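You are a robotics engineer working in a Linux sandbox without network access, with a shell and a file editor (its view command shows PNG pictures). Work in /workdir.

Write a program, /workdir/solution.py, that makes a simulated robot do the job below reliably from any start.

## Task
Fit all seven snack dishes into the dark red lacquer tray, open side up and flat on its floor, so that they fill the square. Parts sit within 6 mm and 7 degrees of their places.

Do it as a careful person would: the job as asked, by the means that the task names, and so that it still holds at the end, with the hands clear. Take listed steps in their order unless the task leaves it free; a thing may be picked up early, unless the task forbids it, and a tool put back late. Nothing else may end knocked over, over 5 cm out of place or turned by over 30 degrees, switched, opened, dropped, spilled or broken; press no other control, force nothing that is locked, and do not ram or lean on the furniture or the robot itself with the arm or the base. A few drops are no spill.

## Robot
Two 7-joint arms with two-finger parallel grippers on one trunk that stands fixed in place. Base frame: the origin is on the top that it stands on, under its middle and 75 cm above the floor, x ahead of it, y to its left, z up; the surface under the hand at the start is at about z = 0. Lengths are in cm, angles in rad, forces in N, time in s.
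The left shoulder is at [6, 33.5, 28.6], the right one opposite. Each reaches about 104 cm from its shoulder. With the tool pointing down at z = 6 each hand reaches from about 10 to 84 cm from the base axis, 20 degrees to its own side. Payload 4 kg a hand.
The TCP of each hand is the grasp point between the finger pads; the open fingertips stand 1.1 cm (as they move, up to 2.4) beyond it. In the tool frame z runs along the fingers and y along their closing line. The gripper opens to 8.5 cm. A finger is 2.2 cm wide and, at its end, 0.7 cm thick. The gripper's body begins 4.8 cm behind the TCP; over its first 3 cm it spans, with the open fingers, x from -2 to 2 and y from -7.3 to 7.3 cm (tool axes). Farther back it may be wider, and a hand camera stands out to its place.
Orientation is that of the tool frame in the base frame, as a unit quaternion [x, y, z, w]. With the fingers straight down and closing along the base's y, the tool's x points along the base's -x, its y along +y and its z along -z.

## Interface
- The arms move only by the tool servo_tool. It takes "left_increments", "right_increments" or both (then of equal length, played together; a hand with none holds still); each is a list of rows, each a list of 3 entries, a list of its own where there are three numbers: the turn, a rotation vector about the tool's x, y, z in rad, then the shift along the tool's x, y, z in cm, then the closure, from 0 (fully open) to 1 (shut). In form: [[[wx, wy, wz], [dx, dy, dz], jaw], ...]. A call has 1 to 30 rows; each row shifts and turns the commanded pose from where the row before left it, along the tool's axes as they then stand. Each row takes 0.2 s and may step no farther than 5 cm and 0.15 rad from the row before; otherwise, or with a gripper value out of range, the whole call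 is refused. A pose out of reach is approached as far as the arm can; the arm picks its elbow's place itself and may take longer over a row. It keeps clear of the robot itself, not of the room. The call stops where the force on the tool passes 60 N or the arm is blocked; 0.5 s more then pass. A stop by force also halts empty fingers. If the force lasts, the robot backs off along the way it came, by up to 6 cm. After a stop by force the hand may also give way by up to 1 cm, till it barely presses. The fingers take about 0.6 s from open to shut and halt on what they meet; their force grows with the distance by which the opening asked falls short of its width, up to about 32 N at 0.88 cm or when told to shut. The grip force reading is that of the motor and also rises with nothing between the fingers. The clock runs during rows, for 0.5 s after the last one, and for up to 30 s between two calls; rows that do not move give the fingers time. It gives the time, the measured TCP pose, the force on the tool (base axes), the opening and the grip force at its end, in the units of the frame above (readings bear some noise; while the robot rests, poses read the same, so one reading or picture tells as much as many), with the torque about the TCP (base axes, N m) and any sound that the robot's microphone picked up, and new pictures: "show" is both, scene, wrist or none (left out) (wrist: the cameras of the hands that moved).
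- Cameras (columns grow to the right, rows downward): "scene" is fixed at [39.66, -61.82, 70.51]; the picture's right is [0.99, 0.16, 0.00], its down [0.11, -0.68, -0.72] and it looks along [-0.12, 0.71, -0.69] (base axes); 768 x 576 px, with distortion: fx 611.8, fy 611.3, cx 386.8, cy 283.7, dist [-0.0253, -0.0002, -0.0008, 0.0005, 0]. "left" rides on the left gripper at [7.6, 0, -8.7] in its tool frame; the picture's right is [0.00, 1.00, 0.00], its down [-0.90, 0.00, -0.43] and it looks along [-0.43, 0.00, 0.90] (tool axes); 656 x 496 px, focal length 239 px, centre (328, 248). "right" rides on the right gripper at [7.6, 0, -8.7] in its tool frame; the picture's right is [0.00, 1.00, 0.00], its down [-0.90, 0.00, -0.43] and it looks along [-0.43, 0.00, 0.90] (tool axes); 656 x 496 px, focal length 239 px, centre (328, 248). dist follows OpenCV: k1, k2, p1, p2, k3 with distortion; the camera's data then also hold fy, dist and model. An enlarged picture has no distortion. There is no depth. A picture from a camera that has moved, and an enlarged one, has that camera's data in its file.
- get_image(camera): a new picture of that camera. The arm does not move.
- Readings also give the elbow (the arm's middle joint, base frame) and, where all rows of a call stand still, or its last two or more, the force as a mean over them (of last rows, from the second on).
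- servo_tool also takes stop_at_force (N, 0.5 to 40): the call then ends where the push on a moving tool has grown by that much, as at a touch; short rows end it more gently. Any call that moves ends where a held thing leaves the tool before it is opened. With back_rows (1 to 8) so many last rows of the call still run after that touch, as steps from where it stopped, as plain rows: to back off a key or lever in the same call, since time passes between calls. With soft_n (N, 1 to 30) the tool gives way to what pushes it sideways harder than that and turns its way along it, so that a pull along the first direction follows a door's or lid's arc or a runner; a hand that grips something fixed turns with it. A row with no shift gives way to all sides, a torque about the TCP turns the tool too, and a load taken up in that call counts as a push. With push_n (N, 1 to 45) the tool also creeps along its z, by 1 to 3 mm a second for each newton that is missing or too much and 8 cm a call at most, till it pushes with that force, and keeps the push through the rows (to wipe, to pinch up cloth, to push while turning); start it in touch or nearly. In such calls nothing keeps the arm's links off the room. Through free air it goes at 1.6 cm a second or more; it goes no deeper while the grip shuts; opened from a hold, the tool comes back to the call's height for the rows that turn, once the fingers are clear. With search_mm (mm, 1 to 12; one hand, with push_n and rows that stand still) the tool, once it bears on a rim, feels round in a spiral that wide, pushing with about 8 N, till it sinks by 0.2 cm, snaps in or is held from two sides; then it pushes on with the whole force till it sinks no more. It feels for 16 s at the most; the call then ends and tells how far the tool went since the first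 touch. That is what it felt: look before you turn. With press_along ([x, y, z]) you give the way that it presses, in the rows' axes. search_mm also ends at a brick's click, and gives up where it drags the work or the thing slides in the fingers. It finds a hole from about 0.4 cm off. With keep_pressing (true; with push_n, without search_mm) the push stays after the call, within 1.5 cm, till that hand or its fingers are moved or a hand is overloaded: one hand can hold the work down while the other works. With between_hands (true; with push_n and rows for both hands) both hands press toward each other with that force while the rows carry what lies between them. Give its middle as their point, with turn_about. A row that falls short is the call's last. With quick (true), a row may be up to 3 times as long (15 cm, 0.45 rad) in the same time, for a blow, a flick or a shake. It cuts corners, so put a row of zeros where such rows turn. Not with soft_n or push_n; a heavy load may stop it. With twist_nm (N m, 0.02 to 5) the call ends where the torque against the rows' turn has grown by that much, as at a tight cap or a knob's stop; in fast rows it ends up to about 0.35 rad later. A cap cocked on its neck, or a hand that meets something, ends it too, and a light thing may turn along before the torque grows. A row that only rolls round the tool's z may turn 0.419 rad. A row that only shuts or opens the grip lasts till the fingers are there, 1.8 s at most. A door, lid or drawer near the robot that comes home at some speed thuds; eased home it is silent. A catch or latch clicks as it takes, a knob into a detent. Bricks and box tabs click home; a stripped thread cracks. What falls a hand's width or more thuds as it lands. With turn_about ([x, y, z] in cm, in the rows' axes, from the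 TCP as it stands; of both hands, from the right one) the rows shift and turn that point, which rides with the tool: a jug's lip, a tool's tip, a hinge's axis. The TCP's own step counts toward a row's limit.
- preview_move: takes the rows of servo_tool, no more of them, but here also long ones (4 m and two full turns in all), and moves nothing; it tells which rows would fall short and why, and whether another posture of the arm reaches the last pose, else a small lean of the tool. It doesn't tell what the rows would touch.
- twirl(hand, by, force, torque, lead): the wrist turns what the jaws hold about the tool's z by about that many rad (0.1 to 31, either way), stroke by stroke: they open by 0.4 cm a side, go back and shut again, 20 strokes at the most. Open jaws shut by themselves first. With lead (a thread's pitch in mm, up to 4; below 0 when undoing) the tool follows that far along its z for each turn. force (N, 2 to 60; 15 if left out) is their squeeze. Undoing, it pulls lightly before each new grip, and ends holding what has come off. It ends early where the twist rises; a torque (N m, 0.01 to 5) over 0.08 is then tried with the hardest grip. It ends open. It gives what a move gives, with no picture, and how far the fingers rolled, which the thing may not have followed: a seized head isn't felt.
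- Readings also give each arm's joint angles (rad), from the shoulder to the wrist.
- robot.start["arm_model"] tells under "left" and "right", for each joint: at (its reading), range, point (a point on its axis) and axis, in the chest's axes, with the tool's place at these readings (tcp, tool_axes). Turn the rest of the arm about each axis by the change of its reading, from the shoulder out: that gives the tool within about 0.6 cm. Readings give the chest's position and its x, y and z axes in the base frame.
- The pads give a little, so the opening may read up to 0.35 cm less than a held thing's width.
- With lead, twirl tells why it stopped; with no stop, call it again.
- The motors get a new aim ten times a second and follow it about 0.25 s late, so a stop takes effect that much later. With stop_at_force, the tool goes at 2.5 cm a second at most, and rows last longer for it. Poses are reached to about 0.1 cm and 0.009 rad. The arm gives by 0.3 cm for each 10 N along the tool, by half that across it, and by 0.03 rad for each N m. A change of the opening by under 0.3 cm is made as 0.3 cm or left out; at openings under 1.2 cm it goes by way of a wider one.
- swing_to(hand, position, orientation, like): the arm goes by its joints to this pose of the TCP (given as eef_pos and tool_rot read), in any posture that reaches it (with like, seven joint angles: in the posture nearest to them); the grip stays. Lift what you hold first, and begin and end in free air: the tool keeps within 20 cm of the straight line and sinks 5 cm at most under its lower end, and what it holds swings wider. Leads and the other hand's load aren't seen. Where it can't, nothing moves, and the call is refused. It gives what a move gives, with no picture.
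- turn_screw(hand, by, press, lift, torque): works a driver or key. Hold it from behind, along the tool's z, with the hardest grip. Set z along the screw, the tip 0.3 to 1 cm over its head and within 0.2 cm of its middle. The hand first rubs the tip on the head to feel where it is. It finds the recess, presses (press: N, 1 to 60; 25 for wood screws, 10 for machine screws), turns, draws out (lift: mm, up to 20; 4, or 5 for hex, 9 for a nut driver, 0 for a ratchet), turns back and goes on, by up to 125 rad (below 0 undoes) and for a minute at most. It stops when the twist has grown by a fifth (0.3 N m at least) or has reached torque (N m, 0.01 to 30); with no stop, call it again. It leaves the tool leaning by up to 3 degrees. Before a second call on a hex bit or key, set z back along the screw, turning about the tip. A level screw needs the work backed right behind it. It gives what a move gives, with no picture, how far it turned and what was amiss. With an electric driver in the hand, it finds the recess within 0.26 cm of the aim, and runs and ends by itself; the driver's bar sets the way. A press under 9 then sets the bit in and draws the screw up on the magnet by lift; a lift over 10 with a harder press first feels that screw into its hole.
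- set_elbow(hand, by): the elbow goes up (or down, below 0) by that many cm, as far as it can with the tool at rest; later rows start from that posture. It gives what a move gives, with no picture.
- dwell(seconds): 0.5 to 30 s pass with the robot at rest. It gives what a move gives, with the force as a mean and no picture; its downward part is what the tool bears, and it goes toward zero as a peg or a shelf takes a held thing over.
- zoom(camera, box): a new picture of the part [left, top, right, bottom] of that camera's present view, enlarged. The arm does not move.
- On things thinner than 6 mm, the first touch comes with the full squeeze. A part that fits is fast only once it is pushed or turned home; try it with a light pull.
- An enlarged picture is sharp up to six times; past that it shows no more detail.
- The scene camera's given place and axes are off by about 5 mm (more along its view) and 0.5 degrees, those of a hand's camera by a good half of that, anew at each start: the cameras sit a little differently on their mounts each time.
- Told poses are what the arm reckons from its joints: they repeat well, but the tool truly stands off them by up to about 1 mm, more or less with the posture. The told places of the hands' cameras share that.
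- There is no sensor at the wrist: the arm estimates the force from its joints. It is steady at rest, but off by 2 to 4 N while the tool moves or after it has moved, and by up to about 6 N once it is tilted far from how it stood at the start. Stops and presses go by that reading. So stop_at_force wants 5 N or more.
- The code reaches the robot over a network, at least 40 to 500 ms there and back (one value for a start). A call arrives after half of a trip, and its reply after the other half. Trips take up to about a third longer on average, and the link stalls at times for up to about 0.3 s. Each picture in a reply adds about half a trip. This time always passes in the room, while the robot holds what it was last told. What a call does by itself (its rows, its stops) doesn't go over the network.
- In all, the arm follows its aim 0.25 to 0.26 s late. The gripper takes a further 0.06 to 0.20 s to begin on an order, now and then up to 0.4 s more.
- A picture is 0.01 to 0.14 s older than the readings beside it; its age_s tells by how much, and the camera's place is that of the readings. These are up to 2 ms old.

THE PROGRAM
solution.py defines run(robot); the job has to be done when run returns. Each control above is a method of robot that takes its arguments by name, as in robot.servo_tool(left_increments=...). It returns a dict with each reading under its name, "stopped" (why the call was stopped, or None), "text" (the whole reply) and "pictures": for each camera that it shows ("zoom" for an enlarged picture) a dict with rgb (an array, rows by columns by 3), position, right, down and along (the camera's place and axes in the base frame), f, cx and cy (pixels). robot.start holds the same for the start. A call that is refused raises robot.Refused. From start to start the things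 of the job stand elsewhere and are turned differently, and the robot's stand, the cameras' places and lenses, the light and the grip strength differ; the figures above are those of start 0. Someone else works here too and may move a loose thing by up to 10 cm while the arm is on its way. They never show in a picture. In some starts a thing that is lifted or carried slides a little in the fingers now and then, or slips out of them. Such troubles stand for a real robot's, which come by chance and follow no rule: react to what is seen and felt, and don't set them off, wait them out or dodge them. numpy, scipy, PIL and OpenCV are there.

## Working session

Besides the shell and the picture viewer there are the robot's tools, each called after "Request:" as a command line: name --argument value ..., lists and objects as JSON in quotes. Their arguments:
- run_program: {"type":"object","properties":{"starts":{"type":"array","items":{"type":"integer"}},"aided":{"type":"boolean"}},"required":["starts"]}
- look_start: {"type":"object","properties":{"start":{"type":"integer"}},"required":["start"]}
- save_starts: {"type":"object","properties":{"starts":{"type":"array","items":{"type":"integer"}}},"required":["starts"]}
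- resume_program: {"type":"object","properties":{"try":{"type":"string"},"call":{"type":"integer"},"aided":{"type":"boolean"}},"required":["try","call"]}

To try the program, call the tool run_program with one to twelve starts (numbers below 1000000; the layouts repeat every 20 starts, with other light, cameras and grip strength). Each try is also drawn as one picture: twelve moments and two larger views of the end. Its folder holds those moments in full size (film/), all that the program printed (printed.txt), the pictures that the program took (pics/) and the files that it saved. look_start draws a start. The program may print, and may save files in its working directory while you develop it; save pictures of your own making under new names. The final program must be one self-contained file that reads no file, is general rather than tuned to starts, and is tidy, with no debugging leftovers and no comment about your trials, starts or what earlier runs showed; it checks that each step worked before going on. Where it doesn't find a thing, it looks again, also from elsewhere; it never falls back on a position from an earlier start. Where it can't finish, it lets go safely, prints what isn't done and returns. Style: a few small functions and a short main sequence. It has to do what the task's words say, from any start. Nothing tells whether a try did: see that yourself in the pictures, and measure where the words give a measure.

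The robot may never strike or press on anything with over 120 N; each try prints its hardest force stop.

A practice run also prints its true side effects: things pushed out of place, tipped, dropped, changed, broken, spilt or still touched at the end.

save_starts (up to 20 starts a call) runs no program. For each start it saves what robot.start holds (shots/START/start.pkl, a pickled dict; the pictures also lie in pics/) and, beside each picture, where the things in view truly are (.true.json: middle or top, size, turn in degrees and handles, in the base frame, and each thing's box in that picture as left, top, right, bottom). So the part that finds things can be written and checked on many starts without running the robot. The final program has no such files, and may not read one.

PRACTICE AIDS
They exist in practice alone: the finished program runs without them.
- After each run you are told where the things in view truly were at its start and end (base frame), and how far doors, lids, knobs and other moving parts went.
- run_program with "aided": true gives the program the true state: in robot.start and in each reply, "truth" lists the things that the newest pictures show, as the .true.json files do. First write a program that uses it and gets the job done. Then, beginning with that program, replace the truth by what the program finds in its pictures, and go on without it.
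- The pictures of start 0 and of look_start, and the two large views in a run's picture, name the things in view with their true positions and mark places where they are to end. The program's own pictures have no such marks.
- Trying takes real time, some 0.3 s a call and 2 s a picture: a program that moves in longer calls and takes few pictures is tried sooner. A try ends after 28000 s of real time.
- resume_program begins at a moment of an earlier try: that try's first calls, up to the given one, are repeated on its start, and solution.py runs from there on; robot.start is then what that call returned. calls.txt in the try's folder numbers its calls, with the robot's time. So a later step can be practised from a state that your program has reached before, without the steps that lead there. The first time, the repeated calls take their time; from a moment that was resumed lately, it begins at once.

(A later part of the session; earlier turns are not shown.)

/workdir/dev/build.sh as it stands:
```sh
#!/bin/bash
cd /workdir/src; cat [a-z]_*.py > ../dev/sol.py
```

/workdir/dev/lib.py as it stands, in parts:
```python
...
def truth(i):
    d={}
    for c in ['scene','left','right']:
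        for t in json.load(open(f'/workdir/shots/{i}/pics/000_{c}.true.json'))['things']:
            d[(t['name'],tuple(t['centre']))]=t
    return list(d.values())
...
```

```bash
cd /workdir; cat src/e_arm.py src/f_plan.py
```

```text
# ---------------------------------------------------------------- moving

UPPER_ARM, FOREARM, WRIST, FINGERTIP = 42.1, 31.4, 30.95, 2.4
AJAR, SHUT = 0.79, 1.0          # closures of the jaws: 1.8 cm open, and shut
HAND = np.array([[0, 0, 1.2, 1.8], [0, 3.2, -2.5, 1.6], [0, -3.2, -2.5, 1.6], [0, 4.5, -5.5, 2.2],
                 [0, -4.5, -5.5, 2.2], [8.4, 0, -9.8, 2.7], [-4.5, 0, -11, 3.2], [5, 0, -17, 4.5],
                 [0, 0, -WRIST, 7]])    # balls round the hand: tool x, y, z and radius
DOWN = motion([0, 0, 0, 0, np.pi, 0])
IMPOSSIBLE = 100.0              # a cost from which on a pose or a plan is ruled out


def ramp(value, fine, limit):
    """A cost that is 0 at `fine`, rises to 4 at `limit` and rules out what lies beyond."""
    part = np.maximum((value - fine) / (limit - fine), 0)
    return np.where(part > 1, IMPOSSIBLE * part, 4 * part ** 2)


class Arm:
    """One arm: what it reaches, and its moves."""

    def __init__(self, robot, hand, room):
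        self.robot, self.hand, self.room = robot, hand, room
        self.model, self.chest = robot.start["arm_model"][hand], np.array(robot.start["chest position"])
        self.shoulder = self.chest + self.model["point"][1]
        self.sense = np.sign(self.model["axis"][6][2])
        self.camera, self.calibrated, self.parked, self.jaw = Camera(), False, False, AJAR
        self.read(robot.start)
        self.mount = inv(self.pose) @ View(robot.start["pictures"][hand], self.camera).told

    def read(self, reply, aim=None):
        """Takes in a reply; `aim` is the pose that was commanded, if the move got there."""
        self.pose = frame(*reply[self.hand + "_eef_pos"])
        self.pose[:3, :3] = Rotation.from_quat(reply[self.hand + "_tool_rot"]).as_matrix()
        self.joints, self.elbow = np.array(reply[self.hand + "_joint angles"]), np.array(reply[self.hand + "_elbow"])
        self.opening = reply[self.hand + "_opening"]
        lag = np.ones(6) if aim is None or reply["stopped"] else difference(aim, self.pose)
        arrived = norm(lag[:3]) < 0.6 and norm(lag[3:]) < 0.04
        self.aim = aim @ motion(lag / 2) if arrived else self.pose
        return arrived

    def look(self):
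        view = View(self.robot.get_image(camera=self.hand)["pictures"][self.hand], self.camera)
        self.pose = view.told @ inv(self.mount)
        return view

    def posture(self, tools):
        """With the elbow up: the wrist's distance and bearing, its bend and its roll, and the elbow."""
        line = tools[..., :3, 3] - WRIST * tools[..., :3, 2] - self.shoulder
        distance, way = norm(line, axis=-1, keepdims=True), unit(line)
        cosine = np.clip((UPPER_ARM ** 2 + distance ** 2 - FOREARM ** 2) / (2 * UPPER_ARM * distance), -1, 1)
        upper = UPPER_ARM * (way * cosine + unit([0, 0, 1] - way * way[..., 2:]) * np.sqrt(1 - cosine ** 2))
        x, y, z = np.einsum("...i,...ij->j...", unit(line - upper), tools[..., :3, :3])
        return (distance[..., 0], np.arctan2(way[..., 1], way[..., 0]), np.arccos(np.clip(z, -1, 1)),
                np.arctan2(y, x), self.shoulder + upper)

    def strain(self, tools):
        """The cost of tool poses: near the ends of the joints, or near something in the room."""
        distance, _, bend, roll, _ = self.posture(tools)
        room = (self.room.clearance(apply(tools, HAND[:, :3]), HAND[:, 3])).min(-1)
        return (ramp(distance, 29, 25.2) + ramp(distance, 67, 72.5) + ramp(abs(roll), 2.4, 2.95)
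                + ramp(bend, 0.5, 0.15) + ramp(bend, 1.7, 2.0) + ramp(room, 4, 0.5))

    def route(self, start, goal, load=None, below=()):
        """The cheapest of some bowed ways between two tool poses, as (cost, poses).

        `load` is the shape in the hand with its pose there; passing over things `below` costs extra.
        """
        _, bearings, _, rolls, _ = self.posture(np.array([start, goal]))
        roll = self.sense * self.joints[6] if start is self.aim else rolls[0]
        rough = rolls[1] - roll + bearings[1] - bearings[0]
        turn = rough + wrap(heading(goal) - heading(start) - rough)
        pivot = frame(*load[1][:3, 3]) if load else np.eye(4)
        first, last = start @ pivot, goal @ pivot
        lean = Rotation.from_matrix((inv(first) @ frame(yaw=-turn) @ last)[:3, :3]).as_rotvec()
        time = np.linspace(0, 1, 41)[:, None]
        bows = [np.zeros(3)] + [size * frame(yaw=k * np.pi / 4)[:3, 0] for size in (5, 11) for k in range(8)]
        ways, extra = [], []
        for begin, end in [(0, 1), (0.3, 1), (0, 0.7), (0.6, 1), (0, 0.4), (0.3, 0.7)]:
            part = np.clip((time - begin) / (end - begin), 0, 1)
            turned = motion(part * [0, 0, 0, 0, 0, turn]) @ first @ motion(part * np.r_[0, 0, 0, lean])
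            for bow in bows:
                turned[:, :3, 3] = first[:3, 3] + time * (last - first)[:3, 3] + np.sin(np.pi * time) * bow
                ways.append(turned @ inv(pivot))
                extra.append(0.05 * norm(bow) + 0.2 * (1 - end + begin))
        ways = np.array(ways)
        costs = self.strain(ways)
        if load:
            outline = apply(ways @ load[1], load[0].outline[::4])
            costs += ramp(self.room.clearance(outline).min(-1), 1.5, -1)
            for shape, pose in below:
                costs += 3 * (shape.distance(pose, outline) < 0).mean(-1)
        costs = costs[:, 1:-1].mean(1) + extra
        return costs.min(), ways[costs.argmin()]

    def rows(self, way, pace):
        """Poses along a way that lie no more than a row apart."""
        steps = np.array([difference(a, b) for a, b in zip(way[:-1], way[1:])])
        lengths = np.maximum(norm(steps[:, :3], axis=1) / pace, norm(steps[:, 3:], axis=1) / 0.135) + 1e-9
        marks = np.r_[0, np.cumsum(lengths)]
        places = np.interp(np.linspace(0, marks[-1], int(np.ceil(marks[-1])) + 1)[1:], marks, np.arange(len(way)))
        whole = np.minimum(places.astype(int), len(steps) - 1)
        return [way[i] @ motion(steps[i] * (place - i)) for i, place in zip(whole, places)]

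    def servo(self, poses, **options):
        steps = [difference(a, b) for a, b in zip([self.aim] + poses, poses)]
        rows = [[step[3:].tolist(), step[:3].tolist(), self.jaw] for step in steps]
        return self.read(self.robot.servo_tool(**{self.hand + "_increments": rows}, **options), poses[-1])

    def move(self, goal, pace=2.0, **options):
        """A short straight move; tells whether it got there."""
        return self.servo(self.rows([self.aim, goal], pace)[:29] + [goal], **options)

    def travel(self, goal, load=None, below=()):
        """A long move through free air, with the elbow kept up; tells whether it got there."""
        poses = self.rows(self.route(self.aim, goal, load, below)[1], 3.0 if load else 4.0) + [goal]
        while poses:
            cramped = self.room.walls[1] - self.elbow[1] < 16
            count = 5 if cramped else 15
            if not self.servo(poses[:count]):
                return False
            poses = poses[count:]
            stray = self.elbow - self.posture(self.pose)[4]
            if norm(stray) > 5 or (cramped and stray[1] > 1.5):
                self.raise_elbow()
        return True

    def raise_elbow(self):
        _, bearing, _, roll, _ = self.posture(self.pose)
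        like = self.joints * [0, 1, 0, 1, 0, 1, 0]
        like[0], like[6] = self.sense * bearing, np.clip(like[6] + self.joints[6] + wrap(self.sense * roll - self.joints[6]), -3, 3)
        self.swing(self.aim, like)

    def swing(self, goal, like):
        try:
            return self.read(self.robot.swing_to(
                hand=self.hand, position=goal[:3, 3].tolist(), like=[float(angle) for angle in like],
                orientation=Rotation.from_matrix(goal[:3, :3]).as_quat().tolist()), goal)
        except self.robot.Refused as refusal:
            LOG('refused', refusal)
            return False

    def take_posture(self, joints):
        pose = frame(*self.model["tcp"])
        pose[:3, :3] = np.transpose(self.model["tool_axes"])
        for axis, point, angle in list(zip(self.model["axis"], self.model["point"], joints - self.model["at"]))[::-1]:
            pose = motion(np.r_[point, angle * np.array(axis)]) @ frame(*-np.array(point)) @ pose
        return self.swing(frame(*self.chest) @ pose, joints)

    def set_jaw(self, closure):
        self.jaw = closure
        self.servo([self.aim])

    def ready(self):
        """Holds the hand high over the top, fingers down."""
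        self.parked = False
        return self.take_posture(np.array([0.45, 0.1, 0, 1.75, 0, 1.29, np.clip(self.joints[6], -2.6, 2.6)]))

    def park(self):
        """Raises the arm out of the other one's way."""
        self.parked = self.take_posture(np.array([0.15, -0.3, 0, 1.5, 0, 0.95, self.joints[6]]))


# ---------------------------------------------------------------- planning

GRIP_DEPTH = 1.25               # of the fingertips under the dish's rim; they stay above the tray's rim
HOVER, CARRY = 6.5, 4.7         # height of the hand over its grip on arrival; of a carried dish over the top
SPREAD = 1.018                  # shares out the tray's play among the gaps
FINGERS = np.array([[x, y, z] for x in (-1.1, 0, 1.1) for y in (-1.75, -0.9, 0.9, 1.75) for z in (1.2, FINGERTIP)])


def seats_of(name, corners):
    """The poses in the tray that put a shape on these corners; more than one if it is symmetric."""
    shape, corners = SHAPES[name], (np.array(corners) - 2) * UNIT
    middle, seats = corners.mean(0), []
    for start in range(len(corners)):
        turned = np.roll(corners, -start, axis=0) - middle
        yaw = np.arctan2(*(turned[1] - turned[0])[::-1]) - np.arctan2(*shape.along[0][::-1])
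        if np.allclose(apply(frame(yaw=yaw), at_height(shape.cell, 0))[:, :2], turned):
            seats.append(frame(*middle * SPREAD, TRAY_FLOOR, yaw))
    return seats


def grips_of(shape):
    """The ways to pinch a wall, as tool poses on the dish, and how awkward each is."""
    grips, costs = [], []
    for along, out, reach in zip(shape.along, shape.out, shape.reach):
        for shift, flip, tilt in product((0, -1.5, 1.5, -3, 3), (0, np.pi), (0, -0.2, 0.2, -0.38, 0.38)):
            point = out * (reach - DISH_WALL / 2) + along * shift
            tip = frame(*point, DISH_HEIGHT - GRIP_DEPTH + 0.8 * abs(tilt), np.arctan2(*along[::-1]) + flip)
            grip = tip @ DOWN @ motion([0, 0, 0, 0, tilt, 0]) @ frame(z=-FINGERTIP)
            inner = apply(grip, FINGERS)
            if shape.distance(np.eye(4), inner[inner[:, :2] @ out < reach]).max() < -DISH_WALL - 0.4:
                grips.append(grip)
                costs.append(0.3 * reach + 0.5 * abs(shift) + 8 * abs(tilt))
    return np.array(grips), np.array(costs)


SLOTS = [(SHAPES[name], seats_of(name, corners)) for name, corners in LAYOUT]
GRIPS = {shape: grips_of(shape) for shape in SHAPES.values()}


def grip_costs(arm, shape, pose, things):
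    """The cost of each grip on a dish at this pose, among these other things."""
    tools = pose @ GRIPS[shape][0]
    costs = np.maximum(arm.strain(tools), arm.strain(raised(tools, HOVER)))
    fingers = apply(tools, FINGERS)
    for other, place in things:
        gap = other.distance(place, fingers)
        if other is TRAY:
            gap = abs(gap + 0.25) - 0.25
        lower = apply(inv(place), fingers)[..., 2] < other.height + 0.1
        costs += ramp(np.where(lower, gap, 9).min(-1), 0.7, 0.15)
    return costs


def gap_between(shape, pose, other, place):
    """The distance between two dishes' walls, seen from above (negative if they overlap)."""
    return max(other.parting(place, apply(pose, shape.outline)), shape.parting(pose, apply(place, other.outline)))


def best_seat(shape, seat, neighbours):
    """The pose near a seat that keeps a dish farthest from its neighbours and the tray's walls."""
    def crowding(step):
        pose = seat @ frame(step[0], step[1], 0, step[2] / 6)
        gaps = [gap_between(shape, pose, *neighbour) for neighbour in neighbours]
        gaps += list(TRAY_INNER - np.r_[apply(pose, shape.outline).max(0)[:2], -apply(pose, shape.outline).min(0)[:2]])
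        return np.log(np.exp(-np.array(gaps) / 0.06).sum()) + 8 * step @ step
    step = minimize(crowding, np.zeros(3), method="Powell", options={"xtol": 0.01, "ftol": 0.01}).x
    return seat @ frame(step[0], step[1], 0, step[2] / 6)
```

```bash
cd /workdir; cat dev/lib.py dev/t9.py; cat solution.py | head -120
```

```text
import pickle,json,glob,numpy as np,cv2
def start(i): return pickle.load(open(f'/workdir/shots/{i}/start.pkl','rb'))
def truth(i):
    d={}
    for c in ['scene','left','right']:
        for t in json.load(open(f'/workdir/shots/{i}/pics/000_{c}.true.json'))['things']:
            d[(t['name'],tuple(t['centre']))]=t
    return list(d.values())
def loadpic(f):
    p=json.load(open(f[:-4]+'.json'))
    p={k:(np.array(v) if isinstance(v,list) else v) for k,v in p.items()}
    p['rgb']=cv2.imread(f)[:,:,::-1].copy(); return p
def proj(p,P):
    q=(P-p['position'])@np.array([p['right'],p['down'],p['along']]).T
    u=q[...,:2]/np.maximum(q[...,2:],1e-3)
    if 'dist' in p:
        r=(u**2).sum(-1,keepdims=True); u=u*(1+p['dist'][0]*r+p['dist'][1]*r*r)
    return u*p['f']+[p['cx'],p['cy']]
def ortho(p,z,x0,x1,y0,y1,res,img=None):
    X,Y=np.meshgrid(np.arange(x0,x1,res),np.arange(y0,y1,res),indexing='ij')
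    u=proj(p,np.stack([X,Y,X*0+z],-1)).astype(np.float32)
    return cv2.remap(p['rgb'] if img is None else img,u[...,0],u[...,1],cv2.INTER_LINEAR)
DATA={0:'004_start0',1:'005_start1',5:'005_start5',8:'005_start8',13:'005_start13',29:'005_start29'}
def data(i): return pickle.load(open(f'/workdir/runs/{DATA[i]}/log.pkl','rb'))
from t3 import *
import sol
sol.LOG=print
for sh in SHAPES.values(): print(sh.name,len(GRIPS[sh][0]))
N=[(s,p[0]) for s,p in SLOTS]
print([[round(gap_between(*a,*b),2) for b in N if gap_between(*a,*b)<1 and a is not b] for a in N])
t=time.time();print([difference(a[1],best_seat(*a,[b for b in N if b is not a]))[[0,1,5]].round(3).tolist() for a in N],time.time()-t)
class Fake:
    def __init__(s,st): s.start=st
def truepose(t):
    k=t['name'].split()[0]; sh=TRAY if k=='lacquer' else SHAPES[k]
    y=np.radians(t['yaw']); a=np.arctan2(*sh.along[0][::-1]); P=frame(yaw=-a)
    o=apply(P,sh.outline); mid=(o.max(0)+o.min(0))/2
    return sh,frame(*t['centre'][:2],t['centre'][2]-sh.height/2,y)@frame(*-mid)@P
if __name__=='__main__':
  G,C=gt(0); print([round(min(perr(g,truepose(t)[1],q) for g,q in G if g is truepose(t)[0]),2) for t in truth(0) if 'dish' in t['name']])
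  for i in range(20):
    s=start(i); R=Room([(0,0,5.5),(6,33,4.8),(6,-33,4.8)]); arms=[Arm(Fake(s),h,R) for h in('left','right')]
    T=[truepose(t) for t in truth(i) if 'dish' in t['name'] or 'tray' in t['name']]
    for a in arms: R.add(View(s['pictures'][a.hand],a.camera),T)
    tray=[p for g,p in T if g is TRAY][0]; D=[x for x in T if x[0] is not TRAY]; out=[]
    for q in range(4):
        tr=tray@frame(yaw=q*np.pi/2); row=[]
        for d in D:
            pick=[grip_costs(a,*d,[x for x in T if x is not d])+GRIPS[d[0]][1] for a in arms]
            row.append(min((float((pick[k]+grip_costs(a,d[0],tr@seat,[(TRAY,tr)])).min()),a.hand[0]) for k,a in enumerate(arms) for sh,seats in SLOTS if sh is d[0] for seat in seats))
        out.append((round(sum(r[0] for r in row),1),' '.join(f"{d[0].name[:2]}:{r[0]:.1f}{r[1]}" for d,r in zip(D,row))))
    print(i,min(out),max(out)[0])
import numpy as np, pickle, time
from scipy.spatial.transform import Rotation as Rot
LOG=[]
def wrap(a): return (a+np.pi)%(2*np.pi)-np.pi
def down(yaw, tilt=0):
    return Rot.from_euler('z',yaw)*Rot.from_quat([0,1,0,0])*Rot.from_euler('y',tilt)
class Arm:
    def __init__(s,robot,h):
        s.r=robot; s.h=h; s.st=dict(robot.start); s.jaw=0; s.m=robot.start['arm_model'][h]
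        s.chest=np.array(robot.start['chest position'])
        s.sh=np.array(s.m['point'][1])+s.chest; s.sg=np.sign(s.m['axis'][6][2])
    def fk(s,q):
        p=np.array(s.m['tcp']); R=Rot.from_matrix(np.array(s.m['tool_axes']).T)
        for j in range(6,-1,-1):
            T=Rot.from_rotvec(np.array(s.m['axis'][j])*(q[j]-s.m['at'][j])); c=np.array(s.m['point'][j])
            p=c+T.apply(p-c); R=T*R
        return p+s.chest,R
    def pose(s): return np.array(s.st[s.h+'_eef_pos']),Rot.from_quat(s.st[s.h+'_tool_rot'])
    def q(s): return np.array(s.st[s.h+'_joint angles'])
    def az(s,p): return np.arctan2(p[1]-s.sh[1],p[0]-s.sh[0])
    def rep(s,o,p,R,tag=''):
        s.st.update(o); p1,R1=s.pose(); h=s.h
        e=np.array(o[h+'_elbow'])-s.sh; a=s.az(p1)
        print(h,tag,'t',o['time'],np.round(p,1),'err',(p1-p).round(2),(R.inv()*R1).as_rotvec().round(3),'side',round(-e[0]*np.sin(a)+e[1]*np.cos(a),1),o[h+'_elbow'],o['stopped'],o[h+'_joint angles'])
    def swing(s,q):
        p,R=s.fk(q)
        try: o=s.r.swing_to(hand=s.h,position=list(p),orientation=list(R.as_quat()),like=list(q))
        except s.r.Refused as e: print('REFUSED',e); return
        s.rep(o,p,R,'swing')
    def park(s): s.swing([-.15 if s.h=='right' else .15,-.25,0,1.5,0,.9,s.q()[6]])
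    def ready(s): s.swing([.4,.1,0,1.75,0,np.pi-1.85,np.clip(s.q()[6],-2.6,2.6)])
    def go(s,p,rho,jaw=None,**kw):
        p0,R0=s.pose(); p=np.array(p,float)
        if jaw is not None: s.jaw=jaw
        y=R0.apply([0,1,0]); yaw0=np.arctan2(-y[0],y[1])
        q7=s.sg*s.q()[6]; rho0=q7+wrap(yaw0-s.az(p0)-np.pi-q7)
        n=int(max(1,np.ceil(np.linalg.norm(p-p0)/3.5),np.ceil((abs(rho-rho0)+abs(s.az(p)-s.az(p0)))/.12)))
        rows=[]; pa,Ra=p0,R0
        for i in range(1,n+1):
            t=i/n; pb=p0+(p-p0)*t; Rb=down(s.az(pb)+np.pi+rho0+(rho-rho0)*t)
            rows.append([list((Ra.inv()*Rb).as_rotvec()),list(Ra.inv().apply(pb-pa)),s.jaw]); pa,Ra=pb,Rb
        for i in range(0,n,30):
            o=s.r.servo_tool(**{s.h+'_increments':rows[i:i+30]},**kw)
        s.rep(o,p,Ra,'rho %.2f'%rho)
        return o
    def snap(s,name,box=None):
        o=s.r.get_image(camera=s.h) if box is None else s.r.zoom(camera=s.h,box=box)
        pic=list(o['pictures'].values())[0]
        LOG.append(dict(name=name,hand=s.h,pic=pic,pose=(s.st[s.h+'_eef_pos'],s.st[s.h+'_tool_rot']),truth=o['truth']))
        for t in o['truth']: TRUTH[(t['name'],tuple(t['centre']))]=t
    def look(s,P,z,rho):
        p=np.array([P[0],P[1],z],float)
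        for _ in range(3):
            yaw=s.az(p)+np.pi+rho; p[:2]=P[:2]+(7.6-.1*(z+6))*np.array([np.cos(yaw),np.sin(yaw)])
        s.go(p,rho)
TRUTH={}
def run(robot):
    L,R=Arm(robot,'left'),Arm(robot,'right')
    T=robot.start['truth']
    for t in T: TRUTH[(t['name'],tuple(t['centre']))]=t
    c=np.array([t for t in T if 'tray' in t['name']][0]['centre'])
    L.park(); R.ready(); R.go(R.pose()[0],2.4,jaw=0)
    for P in [(22,-18),(-12,-18),(22,8)]:
        R.look(c[:2]+P,26,2.0); R.snap('survey')
    for rho in [2.4,.8,-.8]:
        R.look(c,16,rho); R.snap('cal')
    R.go(R.pose()[0],-.8,jaw=.75)
    done=set()
    for A in (R,L):
        if A is L:
            R.park(); L.ready(); L.go(L.pose()[0],-2.4,jaw=0)
            for P in [(22,22),(0,24)]:
                L.look(c[:2]+P,26,-2.0); L.snap('survey')
            for rho in [-2.4,-.8,.8]:
                L.look(c,16,rho); L.snap('cal')
            L.go(L.pose()[0],.8,jaw=.75)
        for k,t in list(TRUTH.items()):
            if 'dish' not in t['name'] or k in done: continue
            P=np.array(t['centre']); d=np.linalg.norm(P[:2]-A.sh[:2])
            if not 28<d<62 or P[1]>c[1]+33 or P[0]>c[0]+31: continue
            done.add(k)
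            rho=2.0 if A is R else -2.0
            A.go([*P[:2],14],rho); A.snap('hover')
            A.go([*P[:2],7],rho); A.snap('low'); A.snap('lowzoom',[128,100,528,400])
            A.go([*P[:2],14],rho)
    p=L.pose()[0]
    for d in [(.1,0,0),(0,0,0),(0,.05,0),(0,0,0),(0,0,-3),(0,0,0)]:
        p=p+d; L.go(p,-2.0)
    pickle.dump(dict(log=LOG,truth=list(TRUTH.values()),start=robot.start),open('log.pkl','wb'))
```

View /workdir/start0/pics/000_scene.png

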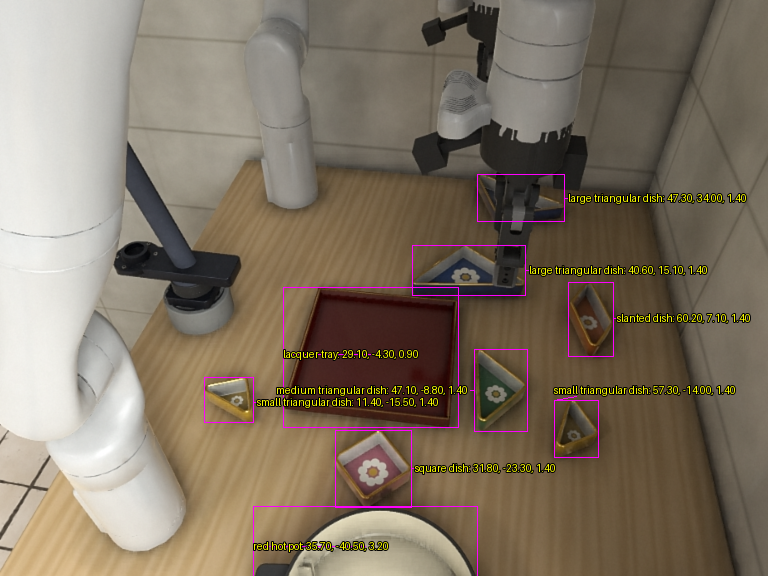

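```bash
cd /workdir; cat dev/t3.py; cd dev; ./build.sh; python3 - <<'E'
from lib import *
for i in range(20):
    T=truth(i)
    tr=[t for t in T if 'tray' in t['name']][0]; c=np.array(tr['centre'])
    print(i,c[:2].round(1),tr['yaw'],' '.join(f"{t['name'][:3]}({t['centre'][0]-c[0]:.0f},{t['centre'][1]-c[1]:.0f})" for t in T if t is not tr))
print(truth(0))
E
```

```text
from lib import *
from sol import *
import time,sys
def cellpose(k,p):
    # geo.py pose -> pose of sol's shape
    from geo import POLY,U
    P=np.array(POLY[k],float)*U; P-=P.mean(0); sh=TRAY if k=='lacquer' else SHAPES[k]
    for s in range(len(P)):
        Q=np.roll(P,-s,0); a=np.arctan2(*(Q[1]-Q[0])[::-1])-np.arctan2(*sh.along[0][::-1])
        if np.allclose(apply(frame(yaw=a),at_height(sh.cell,0))[:,:2],Q,atol=1e-3): return sh,frame(p[0],p[1],0,p[2]+a)
    raise Exception('chirality '+k)
def gt(i):
    kinds,poses,cams,geo=pickle.load(open(f'geo{i}.pkl','rb'))
    C={}
    for h in cams: C[h]=Camera(); C[h].error=motion(cams[h])
    return [cellpose(k,p) for k,p in zip(kinds,poses)],C
def perr(sh,a,b):
    A=apply(a,at_height(sh.cell,0)); B=apply(b,at_height(sh.cell,0))
    return min(norm(np.roll(A,s,0)-B,axis=1).max() for s in range(len(A)))
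if __name__=='__main__':
  for i in DATA:
    G,C=gt(i); d=data(i); tp=[];fp=[];miss=[];t0=time.time();nv=0;errs=[]
    for e in d['log']:
        if e['name']=='lowzoom': continue
        v=View(e['pic'],C[e['hand']]); nv+=1
        for sh in list(SHAPES.values())+[TRAY]:
            F=detect(v,sh)
            for s,p in F:
                if not any(g is sh and perr(sh,p,q)<.7 for g,q in G): fp.append((round(s,2),sh.name,e['name'],p[:2,3].round().tolist()))
            for g,q in G:
                if g is sh:
                    vis=Rims([(sh,np.eye(4))]).visible(v,q,[]).mean()
                    if vis>.8:
                        b=max([(s,perr(sh,p,q)) for s,p in F if perr(sh,p,q)<.7],default=(0,0))
                        tp.append((round(b[0],2),sh.name,e['name'],round(unit(v.eye-q[:3,3])[2],2))); errs.append(b[1])
    print(i,'time/view',round((time.time()-t0)/nv,2),'n',len(tp),'err',np.percentile(errs,[50,90,100]).round(2))
    print('  worst true',[tuple(map(str,x)) for x in sorted(tp)[:6]]); print('  best false',[tuple(map(str,x)) for x in sorted(fp)[::-1][:5]])
0 [29.1 -4.3] -88.0 lar(12,19) lar(18,38) sma(-18,-11) squ(3,-19) sma(28,-10) sla(31,11) med(18,-5) red(7,-36)
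1 [31.7 -3.5] -90.0 lar(3,23) lar(17,35) sma(-9,-20) squ(12,-19) sma(28,-19) sla(27,17) med(23,3) red(4,-37)
2 [21.  -3.6] -90.0 lar(6,19) lar(6,39) sma(-22,-11) squ(5,-20) sma(30,-16) sla(26,20) med(26,2) red(5,-37)
3 [34.3 -3.9] -85.0 lar(-12,26) lar(14,30) sma(-24,-9) squ(-2,-20) sma(21,5) sla(7,17) med(23,-14) red(1,-37)
4 [20.5 -4.5] -87.0 lar(-4,22) lar(6,40) sma(-18,-8) squ(12,-19) sma(30,-12) sla(17,26) med(28,5)
5 [31.3 -3.6] -88.0 lar(-1,20) lar(-4,34) sma(-20,-5) squ(10,-19) sma(29,-16) sla(23,15) med(25,1) red(4,-37) fue(18,-50)
6 [33.3  0.9] -85.0 lar(-6,22) lar(24,23) sma(-10,-19) squ(4,-20) sma(18,-19) sla(31,-7) med(19,-4) red(2,-36)
7 [21.4 -2.5] -89.0 lar(-0,22) lar(4,36) sma(-18,-10) squ(6,-19) sma(21,-2) sla(22,14) med(35,-6) red(4,-38)
8 [31.1  0.6] -97.0 lar(-7,30) lar(27,17) sma(-18,-19) squ(3,-20) sma(16,-20) sla(18,-5) med(28,-14) red(5,-41)
9 [29.3 -1. ] -92.0 lar(-6,26) lar(21,29) sma(-12,-22) squ(10,-20) sma(26,-9) sla(20,6) med(32,10) red(6,-40)
10 [18.7 -3. ] -94.0 lar(2,21) lar(4,37) sma(-1,-21) squ(10,-18) sma(24,-22) sla(20,23) med(23,2)
11 [33.4 -3.6] 91.0 lar(-3,19) lar(3,37) sma(-22,-8) squ(9,-21) sma(24,-14) sla(26,22) med(24,6) red(2,-37)
12 [26.7  6.5] -90.0 lar(-8,24) lar(8,25) sma(-2,-22) squ(8,-20) sma(19,-9) sla(29,14) med(31,-3) red(4,-37)
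13 [27.6  7.1] -92.0 lar(-5,22) lar(17,31) sma(-17,-21) squ(12,-20) sma(24,-17) sla(34,15) med(34,-1) red(8,-38)
14 [29.7 -2.1] -92.0 lar(-3,19) lar(12,36) sma(-18,-18) squ(4,-22) sma(25,-6) sla(24,16) med(32,4) red(6,-38)
15 [30.3 -4.1] -87.0 lar(0,22) lar(15,39) sma(-19,-8) squ(1,-20) sma(23,-19) sla(18,27) med(25,-6) red(0,-36)
16 [22.9 -3.3] -89.0 lar(-3,21) lar(9,36) sma(-6,-18) squ(11,-19) sma(23,-23) sla(23,7) med(22,-6) red(3,-37) fue(17,-50)
17 [27.4 26.5] -92.0 lar(-9,26) lar(12,34) sma(-14,-21) squ(6,-19) sma(20,-19) sla(28,17) med(27,4) red(8,-37)
18 [28.6 -4.9] -88.0 lar(8,22) lar(8,37) sma(-9,-20) squ(10,-18) sma(21,-3) sla(33,3) med(33,-8) red(7,-36)
19 [26.7 -3.5] -90.0 lar(0,19) lar(9,37) sma(-15,-18) squ(2,-20) sma(26,-2) sla(22,12) med(30,-17) red(4,-37)
[{'name': 'lacquer tray', 'centre': [29.1, -4.3, 0.9], 'size': [22.5, 22.5, 1.8], 'yaw': -88.0, 'tilt': 0, 'foot_top_z': [0.0, 1.8], 'box': [309, 0, 500, 169]}, {'name': 'large triangular dish', 'centre': [40.6, 15.1, 1.4], 'size': [18.2, 9.8, 2.8], 'yaw': 9.0, 'tilt': 0, 'foot_top_z': [0.0, 2.8], 'box': [473, 104, 556, 230]}, {'name': 'large triangular dish', 'centre': [47.3, 34.0, 1.4], 'size': [18.2, 9.8, 2.8], 'yaw': 155.0, 'tilt': 0, 'foot_top_z': [0.0, 2.8], 'box': [581, 176, 656, 268]}, {'name': 'small triangular dish', 'centre': [11.4, -15.5, 1.4], 'size': [7.8, 4.6, 2.8], 'yaw': -21.0, 'tilt': 0, 'foot_top_z': [0.0, 2.8]}, {'name': 'square dish', 'centre': [31.8, -23.3, 1.4], 'size': [7.1, 7.1, 2.8], 'yaw': 134.0, 'tilt': 0, 'foot_top_z': [0.0, 2.8], 'box': [219, 56, 292, 139]}, {'name': 'small triangular dish', 'centre': [57.3, -14.0, 1.4], 'size': [7.8, 4.6, 2.8], 'yaw': -105.0, 'tilt': 0, 'foot_top_z': [0.0, 2.8], 'box': [306, 246, 349, 277]}, {'name': 'slanted dish', 'centre': [60.2, 7.1,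 1.4], 'size': [13.0, 5.0, 2.8], 'yaw': 106.0, 'tilt': 0, 'foot_top_z': [0.0, 2.8], 'box': [401, 261, 477, 293]}, {'name': 'medium triangular dish', 'centre': [47.1, -8.8, 1.4], 'size': [12.1, 6.8, 2.8], 'yaw': -85.0, 'tilt': 0, 'foot_top_z': [0.0, 2.8], 'box': [318, 185, 396, 231]}, {'name': 'red hot pot', 'centre': [35.7, -40.5, 3.2], 'size': [26.4, 20.1, 6.4], 'yaw': 0.0, 'tilt': 0, 'foot_top_z': [0.0, 6.4], 'box': [26, 0, 216, 228]}]
```

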